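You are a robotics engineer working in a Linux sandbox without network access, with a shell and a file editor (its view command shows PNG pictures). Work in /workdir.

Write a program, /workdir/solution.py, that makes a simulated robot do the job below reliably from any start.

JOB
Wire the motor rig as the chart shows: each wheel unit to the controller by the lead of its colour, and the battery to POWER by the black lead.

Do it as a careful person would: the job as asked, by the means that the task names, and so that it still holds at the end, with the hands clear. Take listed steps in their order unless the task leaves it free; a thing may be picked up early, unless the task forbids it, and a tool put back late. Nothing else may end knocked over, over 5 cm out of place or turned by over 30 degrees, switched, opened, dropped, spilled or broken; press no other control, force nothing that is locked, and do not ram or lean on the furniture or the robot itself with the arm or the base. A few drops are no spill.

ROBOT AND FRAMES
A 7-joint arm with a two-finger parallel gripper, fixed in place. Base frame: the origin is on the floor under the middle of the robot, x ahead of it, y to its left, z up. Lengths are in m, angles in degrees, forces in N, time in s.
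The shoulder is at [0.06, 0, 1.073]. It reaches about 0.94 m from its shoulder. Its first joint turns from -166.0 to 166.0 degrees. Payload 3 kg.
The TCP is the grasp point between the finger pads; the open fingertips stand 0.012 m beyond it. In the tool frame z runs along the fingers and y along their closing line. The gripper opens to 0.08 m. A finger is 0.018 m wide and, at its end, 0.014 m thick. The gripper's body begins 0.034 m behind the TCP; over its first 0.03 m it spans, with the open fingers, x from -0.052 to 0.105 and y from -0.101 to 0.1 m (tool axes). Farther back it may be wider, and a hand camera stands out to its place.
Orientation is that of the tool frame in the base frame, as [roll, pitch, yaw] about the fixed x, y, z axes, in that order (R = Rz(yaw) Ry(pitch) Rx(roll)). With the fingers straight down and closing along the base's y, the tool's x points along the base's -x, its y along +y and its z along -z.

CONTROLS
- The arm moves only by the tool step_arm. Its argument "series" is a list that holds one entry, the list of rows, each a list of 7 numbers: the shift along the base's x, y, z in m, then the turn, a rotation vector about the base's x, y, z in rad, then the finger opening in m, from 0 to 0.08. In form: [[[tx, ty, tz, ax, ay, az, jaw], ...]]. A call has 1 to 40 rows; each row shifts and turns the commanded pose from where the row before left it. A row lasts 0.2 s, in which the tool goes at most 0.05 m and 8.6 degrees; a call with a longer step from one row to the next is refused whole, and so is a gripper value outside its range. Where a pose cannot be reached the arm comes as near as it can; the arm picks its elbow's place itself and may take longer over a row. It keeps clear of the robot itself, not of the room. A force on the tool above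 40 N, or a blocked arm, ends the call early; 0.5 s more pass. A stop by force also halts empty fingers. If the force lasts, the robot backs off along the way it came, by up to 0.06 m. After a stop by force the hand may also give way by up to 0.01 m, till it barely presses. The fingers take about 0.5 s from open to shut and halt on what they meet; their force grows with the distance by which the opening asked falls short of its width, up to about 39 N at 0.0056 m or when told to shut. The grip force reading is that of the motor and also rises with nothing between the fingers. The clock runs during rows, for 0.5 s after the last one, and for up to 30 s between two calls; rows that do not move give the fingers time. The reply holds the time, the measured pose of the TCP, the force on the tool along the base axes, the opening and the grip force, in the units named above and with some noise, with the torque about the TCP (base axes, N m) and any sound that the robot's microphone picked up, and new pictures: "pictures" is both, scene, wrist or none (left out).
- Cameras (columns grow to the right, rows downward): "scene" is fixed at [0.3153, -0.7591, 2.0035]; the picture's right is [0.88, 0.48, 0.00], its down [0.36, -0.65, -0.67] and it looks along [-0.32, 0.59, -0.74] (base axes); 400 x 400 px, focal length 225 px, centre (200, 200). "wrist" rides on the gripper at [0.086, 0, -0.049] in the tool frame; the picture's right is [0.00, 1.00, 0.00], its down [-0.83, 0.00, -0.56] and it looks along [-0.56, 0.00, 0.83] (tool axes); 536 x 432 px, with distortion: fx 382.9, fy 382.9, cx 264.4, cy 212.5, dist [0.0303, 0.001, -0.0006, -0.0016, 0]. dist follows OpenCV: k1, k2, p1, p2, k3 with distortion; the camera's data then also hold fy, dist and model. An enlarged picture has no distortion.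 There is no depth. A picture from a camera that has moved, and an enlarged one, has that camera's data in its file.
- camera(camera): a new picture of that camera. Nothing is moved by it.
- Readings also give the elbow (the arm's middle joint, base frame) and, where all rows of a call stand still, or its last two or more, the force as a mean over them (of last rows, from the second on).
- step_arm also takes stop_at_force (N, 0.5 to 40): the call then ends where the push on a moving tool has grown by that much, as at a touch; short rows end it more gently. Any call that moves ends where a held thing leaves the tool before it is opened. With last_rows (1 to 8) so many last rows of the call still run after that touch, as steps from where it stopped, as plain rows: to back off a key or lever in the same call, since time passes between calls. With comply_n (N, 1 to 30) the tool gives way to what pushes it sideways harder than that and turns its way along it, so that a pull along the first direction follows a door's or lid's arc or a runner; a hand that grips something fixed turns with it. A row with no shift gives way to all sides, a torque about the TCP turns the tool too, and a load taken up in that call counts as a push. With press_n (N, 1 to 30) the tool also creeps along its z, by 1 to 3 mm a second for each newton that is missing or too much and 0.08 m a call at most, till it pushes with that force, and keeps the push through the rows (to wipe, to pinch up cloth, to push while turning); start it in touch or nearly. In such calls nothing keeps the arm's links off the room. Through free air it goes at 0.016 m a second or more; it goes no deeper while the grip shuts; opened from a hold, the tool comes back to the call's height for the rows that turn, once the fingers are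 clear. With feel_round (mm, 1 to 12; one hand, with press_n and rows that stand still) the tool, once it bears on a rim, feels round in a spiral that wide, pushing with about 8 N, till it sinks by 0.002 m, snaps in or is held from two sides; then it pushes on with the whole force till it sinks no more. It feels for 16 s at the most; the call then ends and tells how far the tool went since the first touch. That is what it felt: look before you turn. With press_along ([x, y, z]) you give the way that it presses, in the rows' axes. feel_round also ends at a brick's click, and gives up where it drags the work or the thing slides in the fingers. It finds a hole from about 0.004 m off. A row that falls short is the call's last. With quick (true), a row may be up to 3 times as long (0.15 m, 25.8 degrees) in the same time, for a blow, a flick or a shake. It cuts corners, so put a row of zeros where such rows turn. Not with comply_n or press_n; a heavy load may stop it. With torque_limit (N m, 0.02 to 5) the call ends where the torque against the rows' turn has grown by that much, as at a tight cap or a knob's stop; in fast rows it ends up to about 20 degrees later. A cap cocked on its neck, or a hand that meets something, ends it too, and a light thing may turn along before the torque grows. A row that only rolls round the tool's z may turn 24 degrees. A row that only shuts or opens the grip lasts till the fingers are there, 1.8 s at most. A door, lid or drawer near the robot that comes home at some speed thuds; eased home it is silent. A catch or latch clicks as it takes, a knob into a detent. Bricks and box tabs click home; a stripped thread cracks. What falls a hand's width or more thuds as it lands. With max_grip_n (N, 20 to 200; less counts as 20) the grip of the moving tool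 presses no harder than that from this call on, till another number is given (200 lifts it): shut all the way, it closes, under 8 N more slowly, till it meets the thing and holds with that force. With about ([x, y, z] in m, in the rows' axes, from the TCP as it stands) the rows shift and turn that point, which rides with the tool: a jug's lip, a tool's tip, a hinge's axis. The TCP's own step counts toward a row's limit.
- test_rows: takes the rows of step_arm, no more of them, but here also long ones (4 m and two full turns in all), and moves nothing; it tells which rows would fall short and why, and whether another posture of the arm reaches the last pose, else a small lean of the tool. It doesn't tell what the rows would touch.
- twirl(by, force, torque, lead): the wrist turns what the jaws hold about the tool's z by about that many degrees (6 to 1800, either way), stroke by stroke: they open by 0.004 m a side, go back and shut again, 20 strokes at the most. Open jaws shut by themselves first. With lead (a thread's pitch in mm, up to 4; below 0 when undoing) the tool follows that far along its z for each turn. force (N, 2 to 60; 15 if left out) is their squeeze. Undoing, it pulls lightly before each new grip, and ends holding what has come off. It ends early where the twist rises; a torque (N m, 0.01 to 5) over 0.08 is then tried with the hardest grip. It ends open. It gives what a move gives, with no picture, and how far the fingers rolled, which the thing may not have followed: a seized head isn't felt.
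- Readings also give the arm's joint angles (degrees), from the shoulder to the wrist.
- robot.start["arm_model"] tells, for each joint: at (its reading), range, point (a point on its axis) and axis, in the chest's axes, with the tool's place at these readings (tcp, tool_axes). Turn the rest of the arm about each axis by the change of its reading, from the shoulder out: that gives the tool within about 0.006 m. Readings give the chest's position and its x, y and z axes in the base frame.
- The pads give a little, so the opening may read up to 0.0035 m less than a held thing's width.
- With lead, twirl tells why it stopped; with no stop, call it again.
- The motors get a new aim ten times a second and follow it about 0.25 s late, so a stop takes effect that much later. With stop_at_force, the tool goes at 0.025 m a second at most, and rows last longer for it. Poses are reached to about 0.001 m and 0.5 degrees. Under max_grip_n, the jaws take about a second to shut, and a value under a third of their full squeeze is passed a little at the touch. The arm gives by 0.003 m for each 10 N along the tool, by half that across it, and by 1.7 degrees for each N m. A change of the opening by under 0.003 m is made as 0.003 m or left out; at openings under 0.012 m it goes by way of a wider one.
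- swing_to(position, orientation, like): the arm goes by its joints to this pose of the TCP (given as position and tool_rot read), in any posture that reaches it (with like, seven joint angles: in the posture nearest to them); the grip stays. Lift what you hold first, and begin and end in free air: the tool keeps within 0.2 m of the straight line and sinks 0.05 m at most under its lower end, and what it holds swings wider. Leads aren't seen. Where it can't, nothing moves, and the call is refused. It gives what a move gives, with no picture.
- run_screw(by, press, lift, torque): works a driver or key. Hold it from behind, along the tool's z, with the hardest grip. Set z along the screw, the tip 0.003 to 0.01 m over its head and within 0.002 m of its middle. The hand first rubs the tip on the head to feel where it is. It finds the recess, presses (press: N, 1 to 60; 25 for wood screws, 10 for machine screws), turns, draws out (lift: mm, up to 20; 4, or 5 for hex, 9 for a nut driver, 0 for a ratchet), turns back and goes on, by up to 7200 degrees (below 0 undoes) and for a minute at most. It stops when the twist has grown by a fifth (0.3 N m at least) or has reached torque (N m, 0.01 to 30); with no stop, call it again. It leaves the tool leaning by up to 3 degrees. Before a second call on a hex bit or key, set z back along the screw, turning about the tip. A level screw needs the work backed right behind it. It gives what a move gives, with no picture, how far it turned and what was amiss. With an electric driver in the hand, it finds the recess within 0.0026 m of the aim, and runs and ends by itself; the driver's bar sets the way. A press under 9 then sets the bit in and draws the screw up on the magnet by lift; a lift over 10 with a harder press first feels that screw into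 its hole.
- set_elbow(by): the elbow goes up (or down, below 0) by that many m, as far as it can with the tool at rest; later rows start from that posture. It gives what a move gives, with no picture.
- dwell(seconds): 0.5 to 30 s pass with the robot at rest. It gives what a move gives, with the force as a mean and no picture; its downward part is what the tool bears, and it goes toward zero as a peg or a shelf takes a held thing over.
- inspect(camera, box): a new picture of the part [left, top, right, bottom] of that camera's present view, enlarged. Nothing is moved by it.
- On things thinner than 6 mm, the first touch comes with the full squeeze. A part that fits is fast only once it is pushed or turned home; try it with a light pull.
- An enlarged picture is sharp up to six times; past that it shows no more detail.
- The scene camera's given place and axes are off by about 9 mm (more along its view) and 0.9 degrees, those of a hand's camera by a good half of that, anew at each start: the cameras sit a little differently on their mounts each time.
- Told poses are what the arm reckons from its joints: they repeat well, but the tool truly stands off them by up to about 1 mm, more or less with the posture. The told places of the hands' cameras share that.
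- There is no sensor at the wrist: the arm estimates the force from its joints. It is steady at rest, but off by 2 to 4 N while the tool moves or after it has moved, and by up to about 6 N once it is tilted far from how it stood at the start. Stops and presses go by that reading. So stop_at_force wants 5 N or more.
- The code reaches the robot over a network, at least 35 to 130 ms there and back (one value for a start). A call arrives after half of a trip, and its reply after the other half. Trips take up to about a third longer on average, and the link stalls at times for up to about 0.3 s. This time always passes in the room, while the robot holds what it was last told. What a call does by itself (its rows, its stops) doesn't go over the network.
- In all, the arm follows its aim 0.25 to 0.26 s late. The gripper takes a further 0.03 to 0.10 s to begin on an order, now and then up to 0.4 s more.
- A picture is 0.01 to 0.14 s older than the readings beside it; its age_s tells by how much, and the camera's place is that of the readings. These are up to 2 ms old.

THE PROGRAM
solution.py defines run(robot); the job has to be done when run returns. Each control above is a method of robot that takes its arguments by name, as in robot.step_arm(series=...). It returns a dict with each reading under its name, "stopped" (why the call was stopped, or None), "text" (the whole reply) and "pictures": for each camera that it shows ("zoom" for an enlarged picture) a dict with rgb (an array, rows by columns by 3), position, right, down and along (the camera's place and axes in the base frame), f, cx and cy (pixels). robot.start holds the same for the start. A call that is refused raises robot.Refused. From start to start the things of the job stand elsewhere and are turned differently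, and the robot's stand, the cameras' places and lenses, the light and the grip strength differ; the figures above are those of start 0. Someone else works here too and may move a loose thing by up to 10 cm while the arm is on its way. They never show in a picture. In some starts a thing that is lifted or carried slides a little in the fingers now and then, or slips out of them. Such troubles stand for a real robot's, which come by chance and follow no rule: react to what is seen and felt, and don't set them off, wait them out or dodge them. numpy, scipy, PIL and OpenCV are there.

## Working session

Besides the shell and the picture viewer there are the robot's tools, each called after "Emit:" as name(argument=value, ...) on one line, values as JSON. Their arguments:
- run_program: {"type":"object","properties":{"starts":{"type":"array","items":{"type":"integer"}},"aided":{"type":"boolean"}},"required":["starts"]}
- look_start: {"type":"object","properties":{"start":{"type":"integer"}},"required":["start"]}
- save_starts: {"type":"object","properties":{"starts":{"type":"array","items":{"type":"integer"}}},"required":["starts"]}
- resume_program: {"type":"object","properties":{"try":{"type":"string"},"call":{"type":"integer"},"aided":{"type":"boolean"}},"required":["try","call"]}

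Start 0 reads:
time_s: 0.0
position: [0.0913, 0.5273, 1.0754]
tool_rot: [-180.0, 0.0, -179.9]
contact_force: [0.0, 0.0, 0.0]
torque: [0.0, 0.0, 0.0]
gripper_width: 0.0799
grasp_force: 0.1
joint angles: [78.7, -3.5, 7.7, 122.0, 0.6, 61.5, 86.1]
elbow: [0.0611, 0.063, 1.3929]
chest position: [-0.0003, 0.0001, 1.0732]
chest axes: [[1.0, 0.0004, 0.0], [-0.0004, 1.0, 0.0], [0.0, 0.0, 1.0]]
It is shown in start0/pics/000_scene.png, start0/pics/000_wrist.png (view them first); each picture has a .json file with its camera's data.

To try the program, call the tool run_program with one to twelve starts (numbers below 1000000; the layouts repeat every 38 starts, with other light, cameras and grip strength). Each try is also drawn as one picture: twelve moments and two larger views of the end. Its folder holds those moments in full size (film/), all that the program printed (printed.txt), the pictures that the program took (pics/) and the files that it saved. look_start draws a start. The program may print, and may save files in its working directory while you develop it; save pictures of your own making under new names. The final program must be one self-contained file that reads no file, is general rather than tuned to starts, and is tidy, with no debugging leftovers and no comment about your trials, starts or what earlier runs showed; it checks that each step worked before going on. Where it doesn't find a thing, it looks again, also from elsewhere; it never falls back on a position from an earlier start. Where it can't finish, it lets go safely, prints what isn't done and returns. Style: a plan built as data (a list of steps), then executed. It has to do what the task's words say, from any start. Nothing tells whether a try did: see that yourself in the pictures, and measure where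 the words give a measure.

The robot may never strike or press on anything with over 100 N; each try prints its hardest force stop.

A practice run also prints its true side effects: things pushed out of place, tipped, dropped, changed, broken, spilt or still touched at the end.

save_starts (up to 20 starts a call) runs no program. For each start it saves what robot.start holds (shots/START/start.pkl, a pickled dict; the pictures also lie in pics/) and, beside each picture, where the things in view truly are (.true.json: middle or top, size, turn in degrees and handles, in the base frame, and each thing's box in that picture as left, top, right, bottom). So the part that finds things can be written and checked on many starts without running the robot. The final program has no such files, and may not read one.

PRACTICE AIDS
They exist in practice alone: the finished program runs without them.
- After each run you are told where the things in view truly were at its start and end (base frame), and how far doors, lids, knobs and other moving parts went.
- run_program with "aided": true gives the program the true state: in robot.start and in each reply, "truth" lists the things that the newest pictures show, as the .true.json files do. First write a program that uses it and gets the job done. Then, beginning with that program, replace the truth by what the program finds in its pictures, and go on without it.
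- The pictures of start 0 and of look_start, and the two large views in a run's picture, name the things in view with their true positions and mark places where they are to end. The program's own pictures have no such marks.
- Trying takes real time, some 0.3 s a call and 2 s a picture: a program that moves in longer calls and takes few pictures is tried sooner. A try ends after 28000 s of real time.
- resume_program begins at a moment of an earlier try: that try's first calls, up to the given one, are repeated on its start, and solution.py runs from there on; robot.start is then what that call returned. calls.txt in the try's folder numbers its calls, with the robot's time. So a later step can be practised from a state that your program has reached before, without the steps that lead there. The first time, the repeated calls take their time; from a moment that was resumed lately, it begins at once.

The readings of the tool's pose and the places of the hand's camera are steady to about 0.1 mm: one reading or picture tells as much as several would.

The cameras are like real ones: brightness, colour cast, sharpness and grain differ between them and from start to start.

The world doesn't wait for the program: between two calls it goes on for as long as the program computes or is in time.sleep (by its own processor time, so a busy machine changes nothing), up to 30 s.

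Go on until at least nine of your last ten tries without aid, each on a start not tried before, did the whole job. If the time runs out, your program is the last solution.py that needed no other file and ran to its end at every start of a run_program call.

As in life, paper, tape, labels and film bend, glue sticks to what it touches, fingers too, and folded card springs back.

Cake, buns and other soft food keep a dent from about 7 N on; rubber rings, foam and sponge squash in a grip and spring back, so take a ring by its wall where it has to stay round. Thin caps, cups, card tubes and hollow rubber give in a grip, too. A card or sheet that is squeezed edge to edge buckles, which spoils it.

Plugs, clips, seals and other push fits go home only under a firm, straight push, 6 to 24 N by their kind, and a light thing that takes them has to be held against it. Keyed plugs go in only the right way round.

```bash
cd /workdir; ls -laR . | head -50; cat start0/pics/*.json; nproc; free -g; python3 -c "import cv2,scipy,numpy;print(cv2.__version__,scipy.__version__,numpy.__version__)"
```

```text
.:
total 16
drwxr-xr-x  4 agent agent 4096 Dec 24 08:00 .
drwxr-xr-x 22 root  root  4096 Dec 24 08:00 ..
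drwxr-xr-x  2 agent agent 4096 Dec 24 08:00 pics
drwxr-xr-x  3 agent agent 4096 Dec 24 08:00 start0

./pics:
total 8
drwxr-xr-x 2 agent agent 4096 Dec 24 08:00 .
drwxr-xr-x 4 agent agent 4096 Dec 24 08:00 ..

./start0:
total 12
drwxr-xr-x 3 agent agent 4096 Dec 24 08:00 .
drwxr-xr-x 4 agent agent 4096 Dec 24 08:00 ..
drwxr-xr-x 2 agent agent 4096 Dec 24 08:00 pics

./start0/pics:
total 552
drwxr-xr-x 2 agent agent   4096 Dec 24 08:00 .
drwxr-xr-x 3 agent agent   4096 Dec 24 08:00 ..
-rw-r--r-- 1 agent agent    194 Jan  1  1970 000_scene.json
-rw-r--r-- 1 agent agent 255049 Jan  1  1970 000_scene.png
-rw-r--r-- 1 agent agent    275 Jan  1  1970 000_wrist.json
-rw-r--r-- 1 agent agent 289782 Jan  1  1970 000_wrist.png
{"position": [0.3153, -0.7591, 2.0035], "right": [0.8767, 0.481, 0.0], "down": [0.3558, -0.6485, -0.6729], "along": [-0.3237, 0.59, -0.7397], "f": 224.9, "cx": 200.0, "cy": 200.0, "age_s": 0.08}{"position": [0.0054, 0.5275, 1.1249], "right": [-0.0006, 1.0, -0.0008], "down": [0.8266, 0.0009, 0.5627], "along": [0.5627, -0.0003, -0.8266], "f": 382.9, "cx": 264.4, "cy": 212.5, "fy": 382.9, "dist": [0.0303, 0.001, -0.0006, -0.0016, 0], "model": "radial", "age_s": 0.026}2
               total        used        free      shared  buff/cache   available
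Mem:               3           0           3           0           0           3
Swap:              0           0           0
4.12.0 1.16.1 2.3.5
```

View /workdir/start0/pics/000_scene.png

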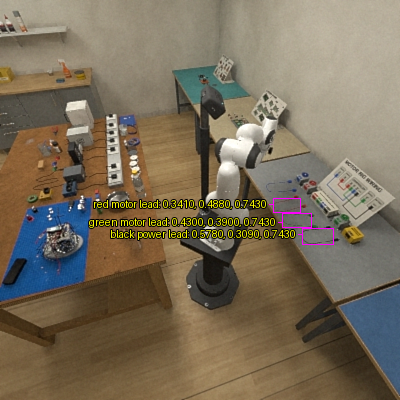

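View /workdir/start0/pics/000_wrist.png

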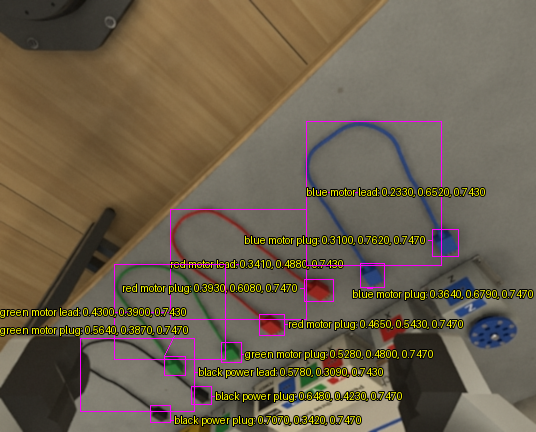

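Emit:
save_starts(starts=[0,1,2,3,4,5,6,7,8,9,10,11,12,13,14,15,16,17,18,19])

```text
shots/0: start.pkl, pics/000_scene.true.json, pics/000_wrist.true.json
shots/1: start.pkl, pics/000_scene.true.json, pics/000_wrist.true.json
shots/2: start.pkl, pics/000_scene.true.json, pics/000_wrist.true.json
shots/3: start.pkl, pics/000_scene.true.json, pics/000_wrist.true.json
shots/4: start.pkl, pics/000_scene.true.json, pics/000_wrist.true.json
shots/5: start.pkl, pics/000_scene.true.json, pics/000_wrist.true.json
shots/6: start.pkl, pics/000_scene.true.json, pics/000_wrist.true.json
shots/7: start.pkl, pics/000_scene.true.json, pics/000_wrist.true.json
shots/8: start.pkl, pics/000_scene.true.json, pics/000_wrist.true.json
shots/9: start.pkl, pics/000_scene.true.json, pics/000_wrist.true.json
shots/10: start.pkl, pics/000_scene.true.json, pics/000_wrist.true.json
shots/11: start.pkl, pics/000_scene.true.json, pics/000_wrist.true.json
shots/12: start.pkl, pics/000_scene.true.json, pics/000_wrist.true.json
shots/13: start.pkl, pics/000_scene.true.json, pics/000_wrist.true.json
shots/14: start.pkl, pics/000_scene.true.json, pics/000_wrist.true.json
shots/15: start.pkl, pics/000_scene.true.json, pics/000_wrist.true.json
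shots/16: start.pkl, pics/000_scene.true.json, pics/000_wrist.true.json
shots/17: start.pkl, pics/000_scene.true.json, pics/000_wrist.true.json
shots/18: start.pkl, pics/000_scene.true.json, pics/000_wrist.true.json
shots/19: start.pkl, pics/000_scene.true.json, pics/000_wrist.true.json
```

Emit:
look_start(start=1)

```text
time_s: 0.0
position: [0.3715, 0.3629, 1.0906]
tool_rot: [180.0, 0.0, -179.9]
contact_force: [0.0, 0.0, 0.0]
torque: [0.0, 0.0, 0.0]
gripper_width: 0.0799
grasp_force: 0.0
joint angles: [49.3, -12.7, 0.1, 129.9, 0.0, 62.8, 49.3]
elbow: [0.0671, 0.0091, 1.3991]
chest position: [-0.0001, -0.0, 1.0731]
chest axes: [[1.0, 0.0004, 0.0], [-0.0004, 1.0, 0.0], [0.0, 0.0, 1.0]]
pictures: runs/002_start1/pics/000_scene.png, runs/002_start1/pics/000_wrist.png
```

```bash
cd /workdir; cat shots/0/pics/000_scene.true.json; echo; cat shots/0/pics/000_wrist.true.json; echo; python3 -c "
import pickle
d=pickle.load(open('shots/0/start.pkl','rb'))
for k,v in d.items():
    if k!='pictures': print(k,':',v)
print({k:{a:b for a,b in v.items() if a!='rgb'} for k,v in d['pictures'].items()})
for i in range(20):
    d=pickle.load(open(f'shots/{i}/start.pkl','rb'))
    print(i,d['position'],d['tool_rot'],d['pictures']['scene']['position'],d['pictures']['scene']['along'],d['chest position'])
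"
python3 -c "
from PIL import Image
W=Image.new('RGB',(2000,1600))
for i in range(20):
    W.paste(Image.open(f'shots/{i}/pics/000_scene.png'),((i%5)*400,(i//5)*400))
W.save('pics/scenes.png')
W=Image.new('RGB',(536*4,432*5))
for i in range(20):
    W.paste(Image.open(f'shots/{i}/pics/000_wrist.png'),((i%4)*536,(i//4)*432))
W.save('pics/wrists.png')
"
```

```text
{"time_s": 0.0, "things": [{"name": "red motor lead", "centre": [0.341, 0.488, 0.743], "corners": [[0.45, 0.529, 0.747], [0.38, 0.592, 0.747], [0.263, 0.466, 0.742], [0.31, 0.417, 0.742]], "top_z": 0.747, "box": [273, 198, 300, 212]}, {"name": "red motor plug", "centre": [0.393, 0.608, 0.747], "size": [0.02, 0.014, 0.045], "yaw": -38.0, "tilt": 90, "foot_top_z": [0.74, 0.754]}, {"name": "red motor plug", "centre": [0.465, 0.543, 0.747], "size": [0.02, 0.014, 0.045], "yaw": -48.0, "tilt": 90, "foot_top_z": [0.74, 0.754]}, {"name": "green motor lead", "centre": [0.43, 0.39, 0.743], "corners": [[0.509, 0.472, 0.747], [0.355, 0.401, 0.742], [0.38, 0.332, 0.742], [0.545, 0.38, 0.747]], "top_z": 0.747, "box": [282, 213, 311, 227]}, {"name": "green motor plug", "centre": [0.528, 0.48, 0.747], "size": [0.02, 0.014, 0.045], "yaw": -66.0, "tilt": 90, "foot_top_z": [0.74, 0.754]}, {"name": "green motor plug", "centre": [0.564, 0.387, 0.747], "size": [0.02, 0.014, 0.045], "yaw": -70.0, "tilt": 90, "foot_top_z": [0.74, 0.754]}, {"name": "blue motor lead", "centre": [0.233, 0.652, 0.743], "corners": [[0.292, 0.751, 0.747], [0.155, 0.642, 0.742], [0.192, 0.584, 0.742], [0.347, 0.667, 0.747]], "top_z": 0.747}, {"name": "blue motor plug", "centre": [0.31, 0.762, 0.747], "size": [0.02, 0.014, 0.045], "yaw": -57.0, "tilt": 90, "foot_top_z": [0.74, 0.754]}, {"name": "blue motor plug", "centre": [0.364, 0.679, 0.747], "size": [0.02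, 0.014, 0.045], "yaw": -57.0, "tilt": 90, "foot_top_z": [0.74, 0.754]}, {"name": "black power lead", "centre": [0.578, 0.309, 0.743], "corners": [[0.631, 0.411, 0.747], [0.504, 0.299, 0.742], [0.545, 0.239, 0.742], [0.69, 0.33, 0.747]], "top_z": 0.747, "box": [302, 228, 333, 244]}, {"name": "black power plug", "centre": [0.648, 0.423, 0.747], "size": [0.014, 0.014, 0.046], "yaw": -54.0, "tilt": 90, "foot_top_z": [0.74, 0.754]}, {"name": "black power plug", "centre": [0.707, 0.342, 0.747], "size": [0.014, 0.014, 0.046], "yaw": -54.0, "tilt": 90, "foot_top_z": [0.74, 0.754]}]}
{"time_s": 0.0, "things": [{"name": "red motor lead", "centre": [0.341, 0.488, 0.743], "corners": [[0.45, 0.529, 0.747], [0.38, 0.592, 0.747], [0.263, 0.466, 0.742], [0.31, 0.417, 0.742]], "top_z": 0.747, "box": [170, 209, 306, 319]}, {"name": "red motor plug", "centre": [0.393, 0.608, 0.747], "size": [0.02, 0.014, 0.045], "yaw": -38.0, "tilt": 90, "foot_top_z": [0.74, 0.754], "box": [304, 279, 333, 301]}, {"name": "red motor plug", "centre": [0.465, 0.543, 0.747], "size": [0.02, 0.014, 0.045], "yaw": -48.0, "tilt": 90, "foot_top_z": [0.74, 0.754], "box": [259, 314, 284, 335]}, {"name": "green motor lead", "centre": [0.43, 0.39, 0.743], "corners": [[0.509, 0.472, 0.747], [0.355, 0.401, 0.742], [0.38, 0.332, 0.742], [0.545, 0.38, 0.747]], "top_z": 0.747, "box": [114, 264, 225, 359]}, {"name": "green motor plug", "centre": [0.528, 0.48, 0.747], "size": [0.02, 0.014, 0.045], "yaw": -66.0, "tilt": 90, "foot_top_z": [0.74, 0.754], "box": [221, 342, 241, 362]}, {"name": "green motor plug", "centre": [0.564, 0.387, 0.747], "size": [0.02, 0.014, 0.045], "yaw": -70.0, "tilt": 90, "foot_top_z": [0.74, 0.754], "box": [164, 356, 185, 375]}, {"name": "blue motor lead", "centre": [0.233, 0.652, 0.743], "corners":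 [[0.292, 0.751, 0.747], [0.155, 0.642, 0.742], [0.192, 0.584, 0.742], [0.347, 0.667, 0.747]], "top_z": 0.747, "box": [306, 121, 441, 265]}, {"name": "blue motor plug", "centre": [0.31, 0.762, 0.747], "size": [0.02, 0.014, 0.045], "yaw": -57.0, "tilt": 90, "foot_top_z": [0.74, 0.754], "box": [432, 229, 458, 256]}, {"name": "blue motor plug", "centre": [0.364, 0.679, 0.747], "size": [0.02, 0.014, 0.045], "yaw": -57.0, "tilt": 90, "foot_top_z": [0.74, 0.754], "box": [360, 263, 384, 287]}, {"name": "black power lead", "centre": [0.578, 0.309, 0.743], "corners": [[0.631, 0.411, 0.747], [0.504, 0.299, 0.742], [0.545, 0.239, 0.742], [0.69, 0.33, 0.747]], "top_z": 0.747, "box": [80, 338, 194, 411]}, {"name": "black power plug", "centre": [0.648, 0.423, 0.747], "size": [0.014, 0.014, 0.046], "yaw": -54.0, "tilt": 90, "foot_top_z": [0.74, 0.754], "box": [191, 386, 211, 404]}, {"name": "black power plug", "centre": [0.707, 0.342, 0.747], "size": [0.014, 0.014, 0.046], "yaw": -54.0, "tilt": 90, "foot_top_z": [0.74, 0.754], "box": [150, 405, 170, 422]}]}
stopped : None
text : time_s: 0.0
position: [0.0913, 0.5273, 1.0754]
tool_rot: [-180.0, 0.0, -179.9]
contact_force: [0.0, 0.0, 0.0]
torque: [0.0, 0.0, 0.0]
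gripper_width: 0.0799
grasp_force: 0.1
joint angles: [78.7, -3.5, 7.7, 122.0, 0.6, 61.5, 86.1]
elbow: [0.0611, 0.063, 1.3929]
chest position: [-0.0003, 0.0001, 1.0732]
chest axes: [[1.0, 0.0004, 0.0], [-0.0004, 1.0, 0.0], [0.0, 0.0, 1.0]]
time_s : 0.0
position : [0.0913, 0.5273, 1.0754]
tool_rot : [-180.0, 0.0, -179.9]
contact_force : [0.0, 0.0, 0.0]
torque : [0.0, 0.0, 0.0]
gripper_width : 0.0799
grasp_force : 0.1
joint angles : [78.7, -3.5, 7.7, 122.0, 0.6, 61.5, 86.1]
elbow : [0.0611, 0.063, 1.3929]
chest position : [-0.0003, 0.0001, 1.0732]
chest axes : [[1.0, 0.0004, 0.0], [-0.0004, 1.0, 0.0], [0.0, 0.0, 1.0]]
arm_model : {'at': [78.74, -3.47, 7.71, 121.96, 0.56, 61.5, 86.12], 'range': [[-164.0, 164.0], [-99.0, 99.0], [-164.0, 164.0], [6.0, 174.0], [-164.0, 164.0], [-33.0, 179.0], [-209.0, 119.0]], 'point': [[0.06, 0.0, 0.0], [0.06, 0.0, 0.0], [0.0563, -0.0188, 0.3154], [0.0613, 0.0634, 0.3204], [0.0857, 0.4394, 0.2095], [0.0857, 0.4394, 0.2095], [0.0915, 0.5272, 0.1025]], 'axis': [[0.0, 0.0, 1.0], [-0.9808, 0.1952, 0.0], [-0.0118, -0.0593, 0.9982], [-0.998, 0.0621, -0.0081], [0.0585, 0.8767, -0.4775], [-0.9978, 0.0668, 0.0005], [-0.0005, -0.0003, -1.0]], 'slides': [False, False, False, False, False, False, False], 'tcp': [0.0914, 0.5272, 0.0025], 'tool_axes': [[-1.0, -0.0009, 0.0005], [-0.0009, 1.0, -0.0003], [-0.0005, -0.0003, -1.0]]}
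{'scene': {'position': array([ 0.3153, -0.7591,  2.0035]), 'right': array([0.8767, 0.481 , 0.    ]), 'down': array([ 0.3558, -0.6485, -0.6729]), 'along': array([-0.3237,  0.59  , -0.7397]), 'f': 224.9, 'cx': 200.0, 'cy': 200.0, 'age_s': 0.08}, 'wrist': {'position': array([0.0054, 0.5275, 1.1249]), 'right': array([-6.e-04,  1.e+00, -8.e-04]), 'down': array([0.8266, 0.0009, 0.5627]), 'along': array([ 5.627e-01, -3.000e-04, -8.266e-01]), 'f': 382.9, 'cx': 264.4, 'cy': 212.5, 'fy': 382.9, 'dist': array([ 0.0303,  0.001 , -0.0006, -0.0016,  0.    ]), 'model': 'radial', 'age_s': 0.026}}
0 [0.0913, 0.5273, 1.0754] [-180.0, 0.0, -179.9] [ 0.3153 -0.7591  2.0035] [-0.3237  0.59   -0.7397] [-0.0003, 0.0001, 1.0732]
1 [0.3715, 0.3629, 1.0906] [180.0, 0.0, -179.9] [-1.0467  0.8142  2.0275] [ 0.5289 -0.5388 -0.6558] [-0.0001, -0.0, 1.0731]
2 [0.2627, 0.4231, 1.0865] [180.0, 0.0, -180.0] [ 0.5099 -1.1549  2.0285] [-0.4169  0.6717 -0.6124] [0.0001, 0.0002, 1.0731]
3 [-0.0036, 0.4877, 1.0309] [180.0, 0.0, -179.9] [ 0.8639 -0.7431  1.5993] [-0.6457  0.5269 -0.5527] [0.0, 0.0, 1.0731]
4 [0.1339, 0.504, 1.0704] [-180.0, -0.1, -180.0] [ 0.1756 -1.1002  1.7452] [-0.3014  0.784  -0.5427] [-0.0001, -0.0001, 1.0731]
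5 [0.4344, 0.2164, 1.0147] [180.0, 0.0, -180.0] [ 0.5831 -1.0341  1.649 ] [-0.488   0.6917 -0.5323] [-0.0001, 0.0001, 1.0728]
6 [0.3936, 0.0922, 1.0993] [-179.9, -0.1, -179.9] [-0.9743  0.3794  2.3331] [ 0.5443 -0.2765 -0.792 ] [0.0001, -0.0001, 1.073]
7 [0.3999, 0.3917, 1.0086] [180.0, 0.0, -180.0] [ 0.6897 -0.8631  1.6625] [-0.565   0.6115 -0.5539] [-0.0002, 0.0001, 1.0729]
8 [0.3978, 0.1024, 1.0919] [-180.0, 0.1, -179.9] [-1.8225  0.3367  2.06  ] [ 0.8388 -0.2054 -0.5042] [-0.0001, -0.0001, 1.073]
9 [0.3372, 0.4468, 1.065] [-180.0, 0.0, -180.0] [ 0.4926 -1.2813  2.1369] [-0.3045  0.7069 -0.6385] [0.0001, -0.0001, 1.0731]
10 [0.3697, 0.4204, 1.0151] [180.0, 0.0, 180.0] [-1.1217  0.4796  2.2455] [ 0.5969 -0.3149 -0.738 ] [-0.0002, 0.0001, 1.0729]
11 [0.2673, 0.4246, 1.0486] [180.0, 0.0, -179.9] [ 1.0401 -0.6977  1.6404] [-0.6328  0.5177 -0.5758] [0.0, -0.0001, 1.073]
12 [0.2048, 0.4652, 1.0793] [-179.9, 0.0, -180.0] [-0.6133  0.9381  1.6674] [ 0.4645 -0.6402 -0.6119] [0.0001, -0.0002, 1.0729]
13 [0.06, 0.4873, 1.0238] [-180.0, 0.0, -180.0] [ 0.3086 -0.9872  1.7814] [-0.4076  0.7016 -0.5845] [0.0, 0.0001, 1.0728]
14 [0.4778, 0.0702, 1.0016] [-180.0, 0.0, -179.9] [-0.6535  0.6075  2.0042] [ 0.4234 -0.4295 -0.7977] [0.0001, 0.0002, 1.073]
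15 [0.3348, 0.3714, 1.1062] [-180.0, -0.1, 179.8] [ 0.7474 -0.7577  1.8255] [-0.4963  0.5196 -0.6955] [-0.0002, 0.0, 1.073]
16 [0.145, 0.4855, 1.0982] [-180.0, 0.0, 180.0] [ 0.9709 -0.7792  1.6082] [-0.6459  0.5493 -0.5301] [0.0001, -0.0001, 1.073]
17 [0.4781, 0.0834, 1.0402] [-180.0, 0.0, 180.0] [-1.2643  0.8428  1.751 ] [ 0.6859 -0.5357 -0.4926] [0.0002, -0.0002, 1.0732]
18 [0.3632, 0.4147, 1.0298] [180.0, 0.0, -180.0] [-0.8654  0.5411  1.9381] [ 0.5002 -0.4464 -0.742 ] [0.0, -0.0001, 1.073]
19 [0.4688, 0.2598, 1.0044] [-180.0, 0.0, -180.0] [-0.8277  0.9928  1.5831] [ 0.545  -0.6345 -0.548 ] [0.0001, 0.0001, 1.073]
```

View /workdir/pics/scenes.png

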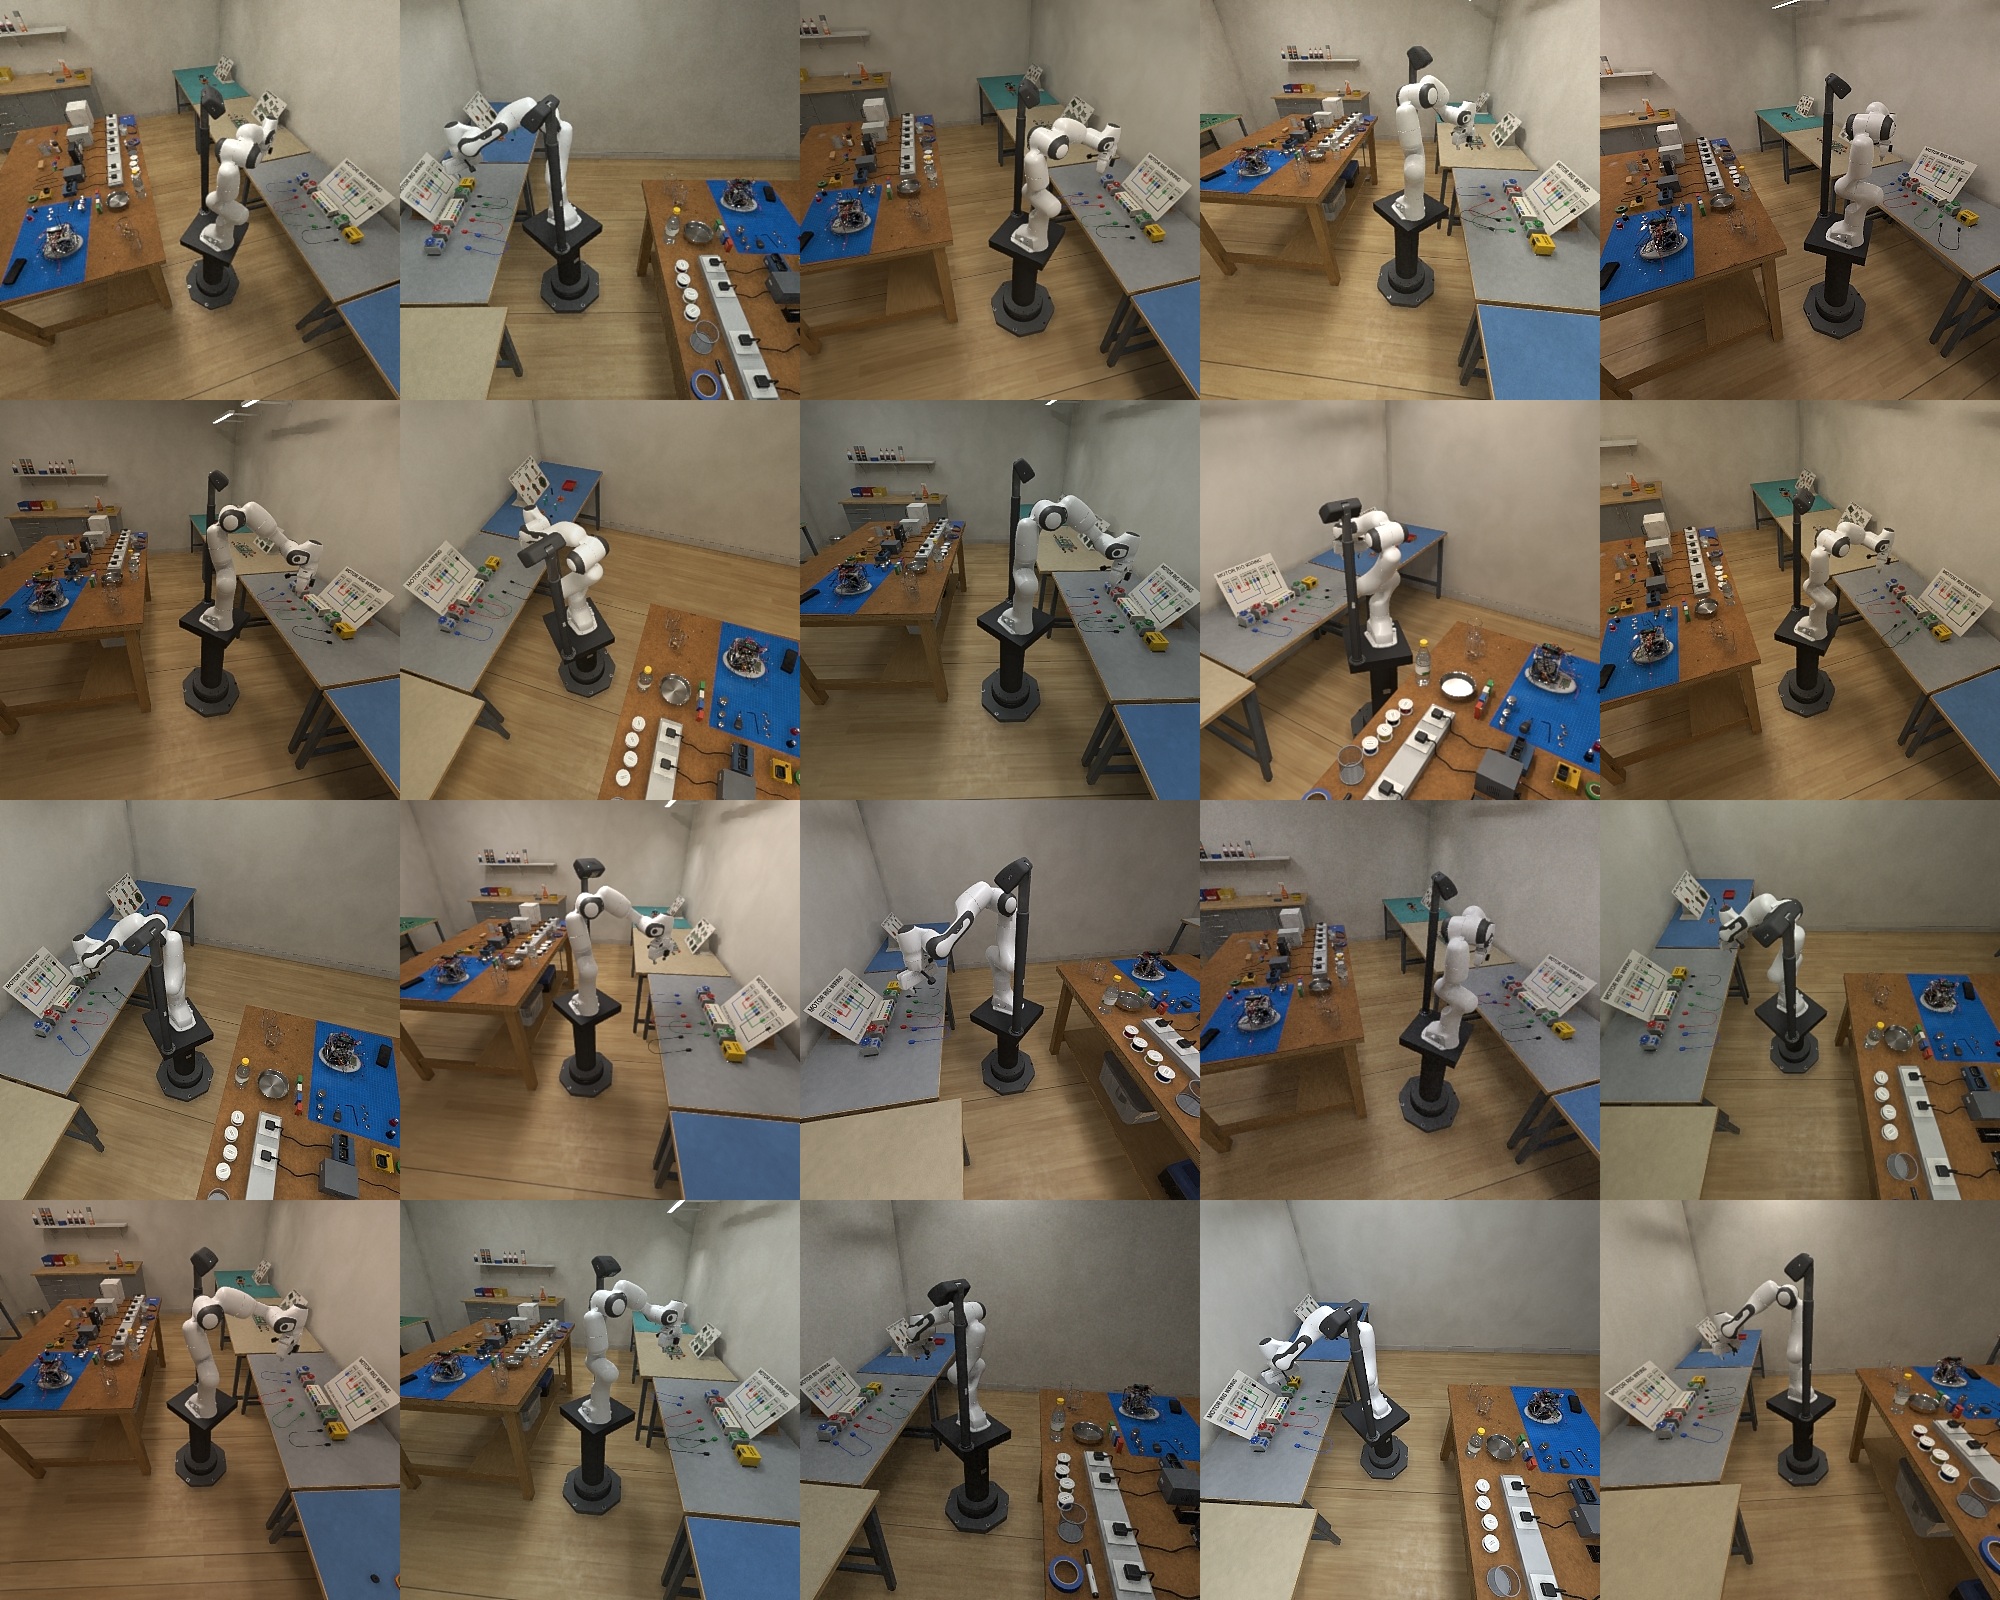

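View /workdir/pics/wrists.png

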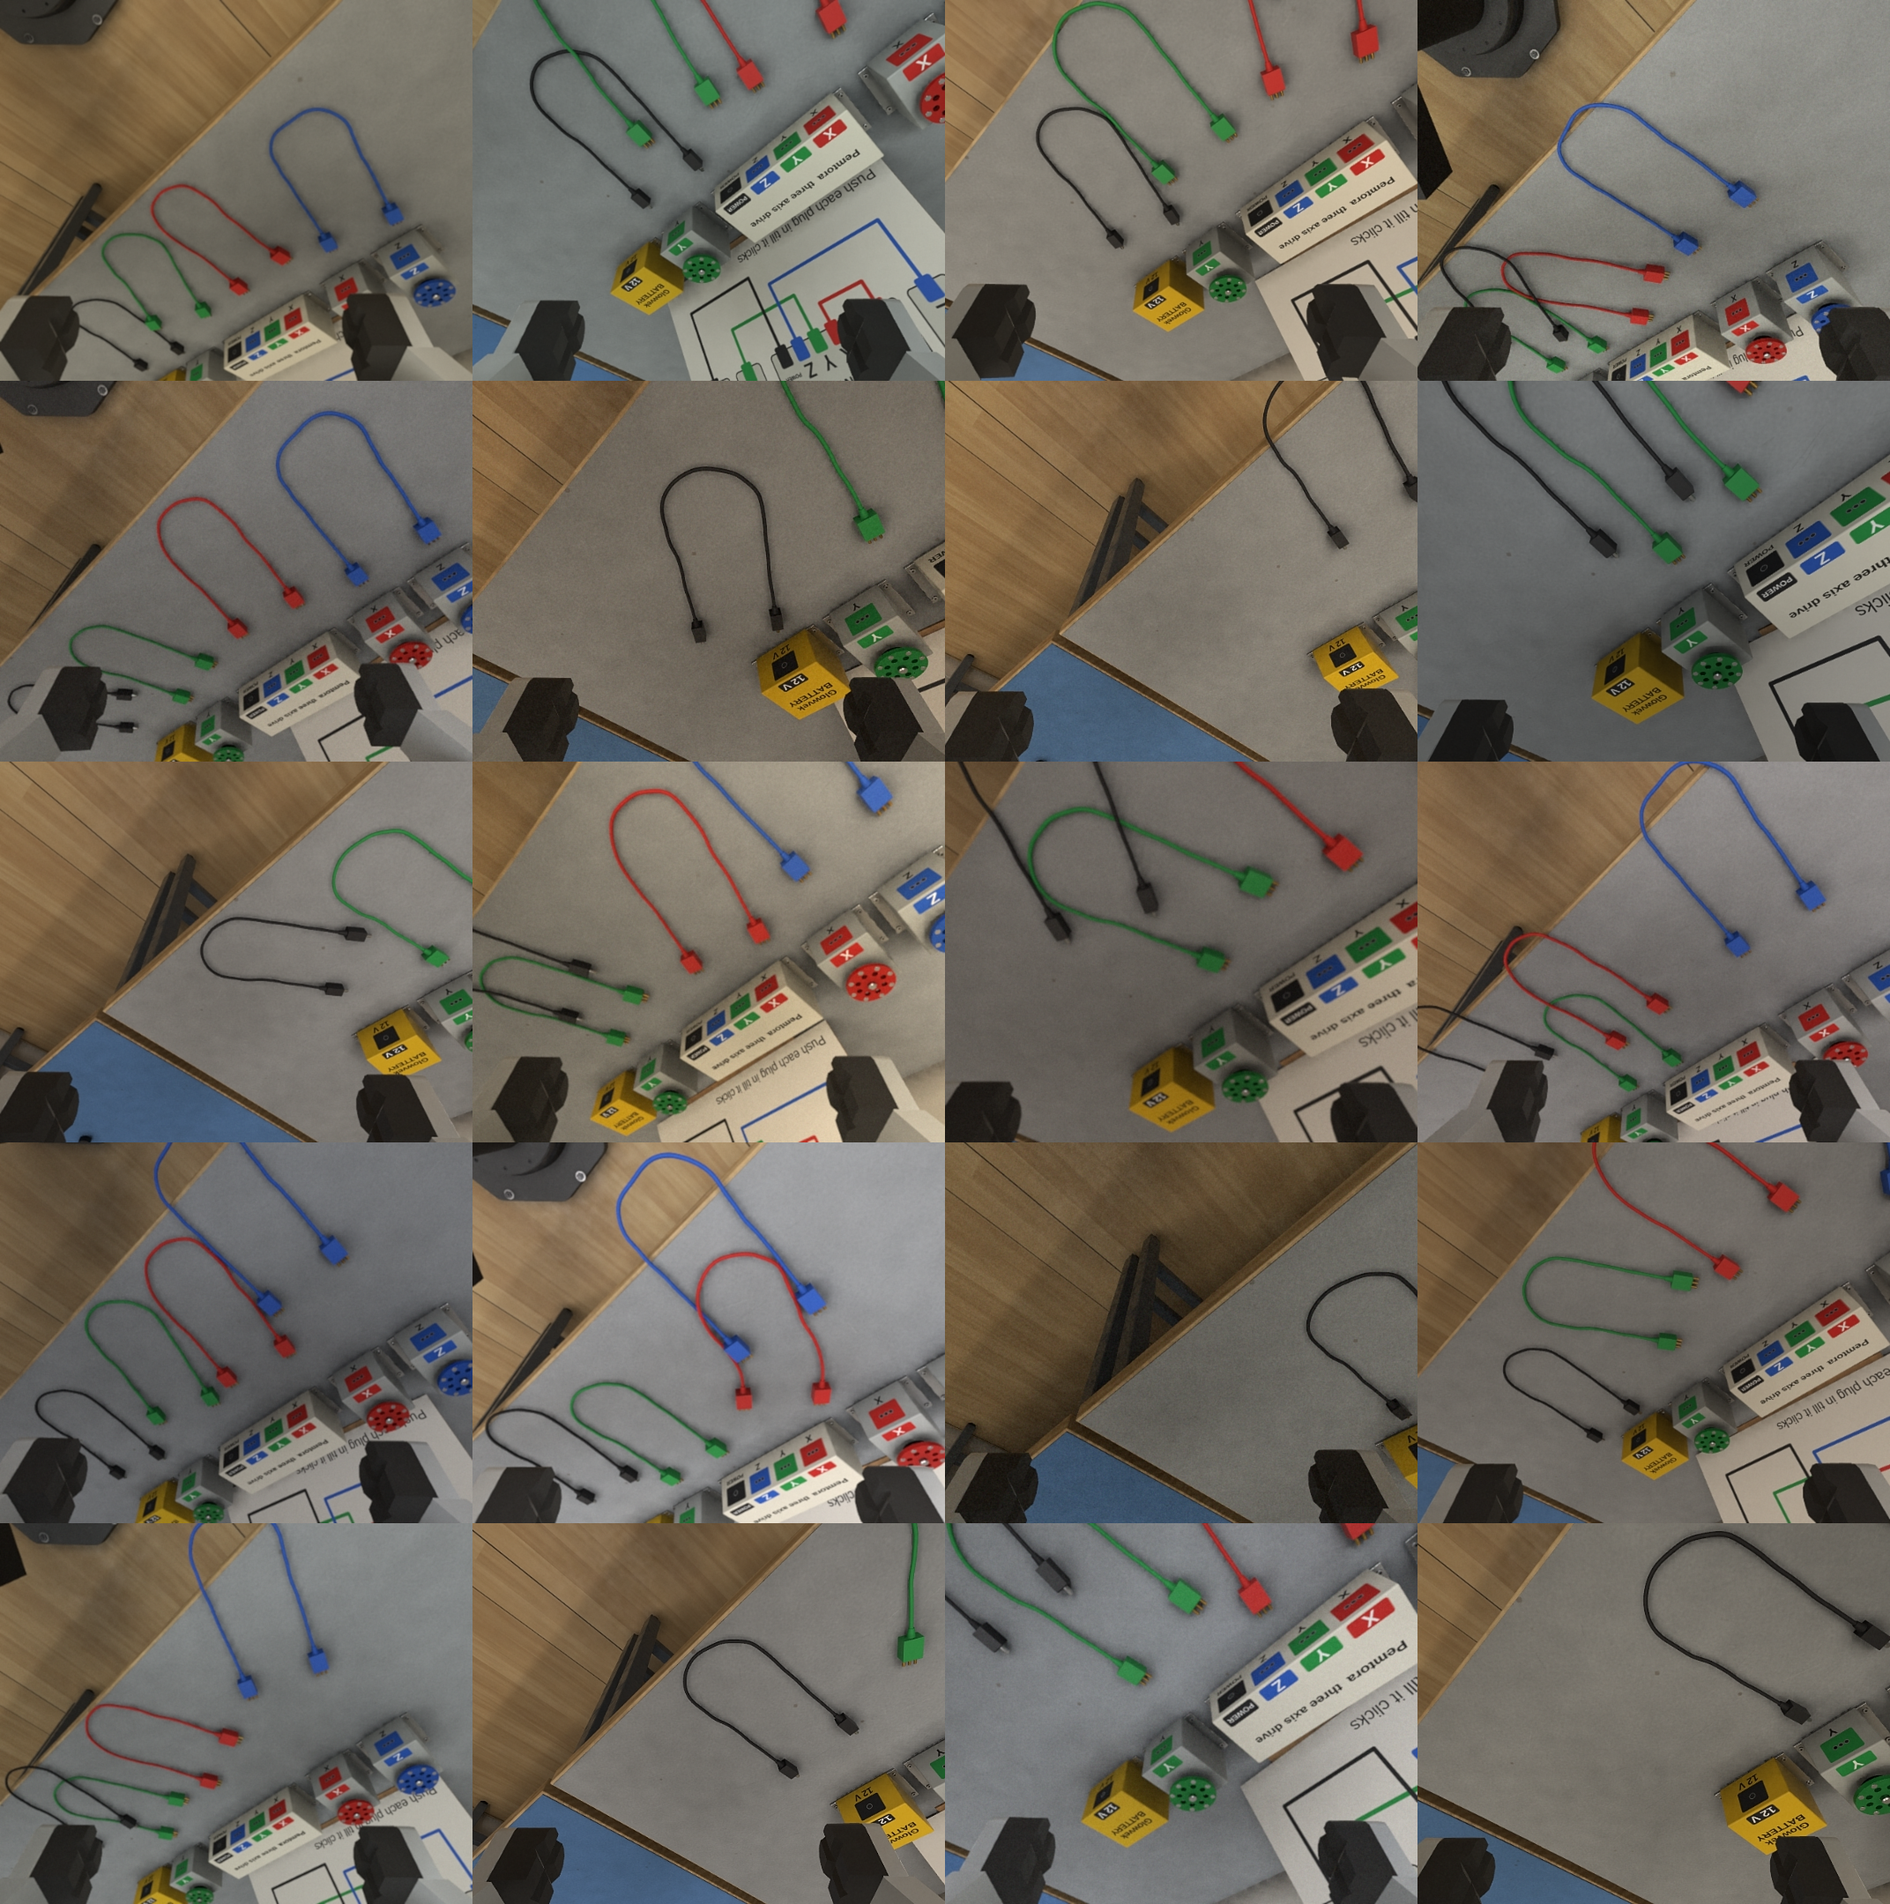

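```bash
cd /workdir; mkdir -p dev; cat > dev/base.py <<'EOF'
import numpy as np, cv2, pickle
from scipy.spatial.transform import Rotation as Rot
def RR(r): return Rot.from_euler('xyz', r['tool_rot'], degrees=True).as_matrix()
def toolR(head, pitch=0.0):
    """head: heading (deg) in which the camera looks; pitch: fingers lean forward"""
    h=np.radians(head); p=np.radians(pitch)
    f=np.array([np.cos(h),np.sin(h),0]); up=np.array([0,0,1.])
    z=-up*np.cos(p)+f*np.sin(p); x=-f*np.cos(p)-up*np.sin(p)
    return np.column_stack([x,np.cross(z,x),z])
class A:
    def __init__(s,robot):
        s.robot=robot; s.r=robot.start; s.jaw=0.08
    @property
    def p(s): return np.array(s.r['position'])
    @property
    def R(s): return RR(s.r)
    def go(s,p=None,R=None,jaw=None,step=0.04,hold=0,**kw):
        p=s.p if p is None else np.array(p); R=s.R if R is None else R
        if jaw is not None: s.jaw=jaw
        d=p-s.p; w=Rot.from_matrix(R@s.R.T).as_rotvec()
        n=int(max(1,np.ceil(np.linalg.norm(d)/step),np.ceil(np.degrees(np.linalg.norm(w))/8)))
        rows=[[*map(float,d/n),*map(float,w/n),s.jaw]]*n+[[0,0,0,0,0,0,s.jaw]]*hold
        s.r=s.robot.step_arm(series=[rows],**kw)
        print('go',np.round(p,4),'->',s.r['position'],s.r['tool_rot'],'F',s.r['contact_force'],'T',s.r['torque'],'w',s.r['gripper_width'],s.r['grasp_force'],s.r['stopped'],'t',s.r['time_s'],s.r['joint angles'])
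        return s.r
EOF
cat dev/base.py > solution.py; cat >> solution.py <<'EOF'
def run(robot):
    a=A(robot)
    h=43; f=np.array([np.cos(np.radians(h)),np.sin(np.radians(h)),0]); l=np.array([-f[1],f[0],0])
    c=np.array([0.56,0.58,0.74]); Z=np.array([0,0,1.])
    r=a.go(c-0.25*f+0.42*Z,toolR(h),pictures='both'); print(r['text']); print(r.get('truth'))
    r=a.go(c-0.25*f+0.3*Z,toolR(h,30),pictures='wrist')
    robot.inspect(camera='wrist',box=[100,100,436,400])
    for s in (0.2,0,-0.2):
        r=a.go(c-0.12*f+0.12*Z+s*l,toolR(h,15),pictures='wrist'); print(r.get('truth'))
        z=robot.inspect(camera='wrist',box=[150,120,380,320]); print(z['text'],{k:(v if k!='rgb' else v.shape) for k,v in z['pictures']['zoom'].items()})
    r=a.go(c-0.12*f+0.12*Z,toolR(h,15),jaw=0.02,hold=3,pictures='wrist'); print(r['text'])
    robot.inspect(camera='scene',box=[240,110,340,210])
    r=a.go(jaw=0.0,hold=3,pictures='wrist'); print(r['text'])
EOF
```

```text
(no output)
```

Emit:
run_program(starts=[0], aided=true)

```text
start 0: the program ran to its end; ended at 14 s after 12 calls; force stops 0; side effects: none; picture: runs/003_start0/film.png
truly, at the start (base frame, m): red motor lead middle [0.341, 0.488, 0.743]; red motor plug middle [0.393, 0.608, 0.747], turned -38.0 degrees; red motor plug middle [0.465, 0.543, 0.747], turned -48.0 degrees; green motor lead middle [0.43, 0.39, 0.743]; green motor plug middle [0.528, 0.48, 0.747], turned -66.0 degrees; green motor plug middle [0.564, 0.387, 0.747], turned -70.0 degrees; blue motor lead middle [0.233, 0.652, 0.743]; blue motor plug middle [0.31, 0.762, 0.747], turned -57.0 degrees; blue motor plug middle [0.364, 0.679, 0.747], turned -57.0 degrees; black power lead middle [0.578, 0.309, 0.743]; black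 power plug middle [0.648, 0.423, 0.747], turned -54.0 degrees; black power plug middle [0.707, 0.342, 0.747], turned -54.0 degrees
truly, at the end (base frame, m): red motor lead middle [0.341, 0.488, 0.743]; red motor plug middle [0.393, 0.608, 0.747], turned -38.0 degrees; red motor plug middle [0.465, 0.543, 0.747], turned -48.0 degrees; green motor lead middle [0.43, 0.39, 0.743]; green motor plug middle [0.528, 0.48, 0.747], turned -66.0 degrees; blue motor lead middle [0.233, 0.652, 0.743]; black power lead middle [0.578, 0.309, 0.743]; wiring chart middle [0.719, 0.703, 0.873], turned -46.0 degrees
or plug', 'centre': [0.528, 0.48, 0.747], 'size': [0.02, 0.014, 0.045], 'yaw': -66.0, 'tilt': 90, 'foot_top_z': [0.74, 0.754]}, {'name': 'green motor plug', 'centre': [0.564, 0.387, 0.747], 'size': [0.02, 0.014, 0.045], 'yaw': -70.0, 'tilt': 90, 'foot_top_z': [0.74, 0.754]}, {'name': 'black power lead', 'centre': [0.578, 0.309, 0.743], 'corners': [[0.631, 0.411, 0.747], [0.504, 0.299, 0.742], [0.545, 0.239, 0.742], [0.69, 0.33, 0.747]], 'top_z': 0.747}, {'name': 'black power plug', 'centre': [0.648, 0.423, 0.747], 'size': [0.014, 0.014, 0.046], 'yaw': -54.0, 'tilt': 90, 'foot_top_z': [0.74, 0.754]}, {'name': 'black power plug', 'centre': [0.707, 0.342, 0.747], 'size': [0.014, 0.014, 0.046], 'yaw': -54.0, 'tilt': 90, 'foot_top_z': [0.74, 0.754]}, {'name': 'wiring chart', 'centre': [0.719, 0.703, 0.873], 'size': [0.42, 0.205, 0.265], 'yaw': -46.0, 'tilt': 0, 'foot_top_z': [0.74, 1.005]}]
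2.17 times; it has an f, cx and cy of its own {'position': array([0.5395, 0.2866, 0.8861]), 'right': array([-0.6799,  0.7334,  0.002 ]), 'down': array([0.4816, 0.4444, 0.7554]), 'along': array([ 0.553 ,  0.5144, -0.6553]), 'f': 832.3, 'cx': 266.2, 'cy': 200.6, 'age_s': 0.034, 'rgb': (434, 536, 3)}
go [0.4722 0.4982 0.86  ] -> [0.4718, 0.4979, 0.8596] [-179.8, 14.7, -137.1] F [0.3, 1.3, 0.4] T [-0.14, 0.1, -0.05] w 0.0201 0.0 None t 12.1 [46.4, 29.1, 3.7, 116.7, -10.8, 20.0, 16.3]
time_s: 12.1
position: [0.4718, 0.4979, 0.8596]
tool_rot: [-179.8, 14.7, -137.1]
contact_force: [0.3, 1.3, 0.4]
mean force: [0.07, 1.22, 0.35]
torque: [-0.14, 0.1, -0.05]
gripper_width: 0.0201
grasp_force: 0.0
joint angles: [46.4, 29.1, 3.7, 116.7, -10.8, 20.0, 16.3]
elbow: [0.212, 0.1669, 1.3091]
joints allow a turn about the tool's z of: [150.0, -260.0]
chest position: [-0.0003, 0.0001, 1.0732]
chest axes: [[1.0, 0.0, 0.0], [0.0, 1.0, 0.0], [0.0, 0.0, 1.0]]
go [0.4718 0.4979 0.8596] -> [0.4719, 0.4979, 0.8595] [-179.7, 15.1, -137.1] F [-1.0, 1.4, 0.2] T [-0.11, -0.07, -0.08] w 0.0 28.6 None t 13.8 [46.6, 29.1, 3.5, 116.9, -11.1, 19.5, 16.5]
time_s: 13.8
position: [0.4719, 0.4979, 0.8595]
tool_rot: [-179.7, 15.1, -137.1]
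contact_force: [-1.0, 1.4, 0.2]
mean force: [-0.62, 1.38, 0.13]
torque: [-0.11, -0.07, -0.08]
gripper_width: 0.0
grasp_force: 28.6
joint angles: [46.6, 29.1, 3.5, 116.9, -11.1, 19.5, 16.5]
elbow: [0.211, 0.1668, 1.309]
joints allow a turn about the tool's z of: [150.0, -260.0]
chest position: [-0.0003, 0.0001, 1.0732]
chest axes: [[1.0, 0.0, 0.0], [0.0, 1.0, 0.0], [0.0, 0.0, 1.0]]
```

```bash
cd /workdir; ls runs/003_start0 runs/003_start0/*/; cat runs/003_start0/calls.txt; grep -a '^go' runs/003_start0/printed.txt; cat > dev/mont.py <<'EOF'
import sys
from PIL import Image, ImageDraw
def mont(out,files,cols=3,w=536,h=434):
    rows=(len(files)+cols-1)//cols
    W=Image.new('RGB',(w*cols,h*rows))
    for i,f in enumerate(files):
        im=Image.open(f).convert('RGB'); s=min(w/im.width,h/im.height)
        if abs(s-1)>0.01: im=im.resize((int(im.width*s),int(im.height*s)),Image.LANCZOS)
        ImageDraw.Draw(im).text((3,3),f.replace('runs/','').replace('/pics',''),fill=(255,255,0))
        W.paste(im,((i%cols)*w,(i//cols)*h))
    W.save(out)
if __name__=='__main__':
    mont(sys.argv[1],sys.argv[3:],int(sys.argv[2]))
EOF
python3 dev/mont.py pics/m.png 3 $(ls runs/003_start0/pics/*.png | tail -n +3 | grep -v scene)
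```

```text
runs/003_start0:
calls.txt
film
film.png
pics
printed.txt
solution.py

runs/003_start0/film/:
00_0s.png
01_0s.png
02_3s.png
03_3s.png
04_3s.png
05_8s.png
06_8s.png
07_14s.png
08_14s.png
09_14s.png
10_14s.png
11_14s.png

runs/003_start0/pics/:
000_scene.json
000_scene.png
000_wrist.json
000_wrist.png
001_scene.json
001_scene.png
001_wrist.json
001_wrist.png
002_wrist.json
002_wrist.png
003_zoom.json
003_zoom.png
004_wrist.json
004_wrist.png
005_zoom.json
005_zoom.png
006_wrist.json
006_wrist.png
008_zoom.json
008_zoom.png
009_wrist.json
009_wrist.png
010_zoom.json
010_zoom.png
011_wrist.json
011_wrist.png
012_zoom.json
012_zoom.png
013_wrist.json
013_wrist.png
1 2.5 s step_arm
2 3.9 s step_arm
3 4.0 s inspect
4 6.2 s step_arm
5 6.3 s inspect
6 8.0 s step_arm
7 8.1 s inspect
8 9.7 s step_arm
9 9.8 s inspect
10 12.1 s step_arm
11 12.2 s inspect
12 13.8 s step_arm
go [0.3772 0.4095 1.16  ] -> [0.3777, 0.4092, 1.1607] [-179.9, 0.1, -137.0] F [-0.6, 1.5, 0.2] T [-0.15, 0.05, 0.05] w 0.0799 0.1 None t 2.5 [63.4, -8.1, -10.5, 114.4, -1.6, 73.5, 10.4]
go [0.3772 0.4095 1.04  ] -> [0.3772, 0.4099, 1.0399] [179.7, 29.8, -137.0] F [-0.4, 0.2, 1.2] T [0.08, 0.04, 0.05] w 0.0799 0.0 None t 3.9 [60.2, -11.8, -9.4, 147.7, -20.6, 15.2, 25.9]
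go [0.3358 0.6444 0.86  ] -> [0.3351, 0.6448, 0.8585] [-179.5, 14.9, -136.9] F [-0.2, 0.7, -0.2] T [0.06, -0.01, -0.01] w 0.0799 0.1 None t 6.2 [67.1, 36.8, 0.2, 102.4, -14.0, 28.1, 35.8]
go [0.4722 0.4982 0.86  ] -> [0.4726, 0.4977, 0.8605] [179.6, 15.4, -136.9] F [-1.1, 1.0, 0.0] T [0.06, -0.05, -0.04] w 0.0799 0.1 None t 8.0 [46.0, 29.0, 4.0, 117.1, -9.8, 18.9, 14.8]
go [0.6086 0.3519 0.86  ] -> [0.6095, 0.3517, 0.8605] [179.8, 14.8, -137.1] F [-0.6, 1.1, 0.3] T [-0.07, 0.1, -0.05] w 0.0799 0.0 None t 9.7 [22.9, 30.1, 9.4, 115.5, -3.7, 20.4, -9.2]
go [0.4722 0.4982 0.86  ] -> [0.4718, 0.4979, 0.8596] [-179.8, 14.7, -137.1] F [0.3, 1.3, 0.4] T [-0.14, 0.1, -0.05] w 0.0201 0.0 None t 12.1 [46.4, 29.1, 3.7, 116.7, -10.8, 20.0, 16.3]
go [0.4718 0.4979 0.8596] -> [0.4719, 0.4979, 0.8595] [-179.7, 15.1, -137.1] F [-1.0, 1.4, 0.2] T [-0.11, -0.07, -0.08] w 0.0 28.6 None t 13.8 [46.6, 29.1, 3.5, 116.9, -11.1, 19.5, 16.5]
```

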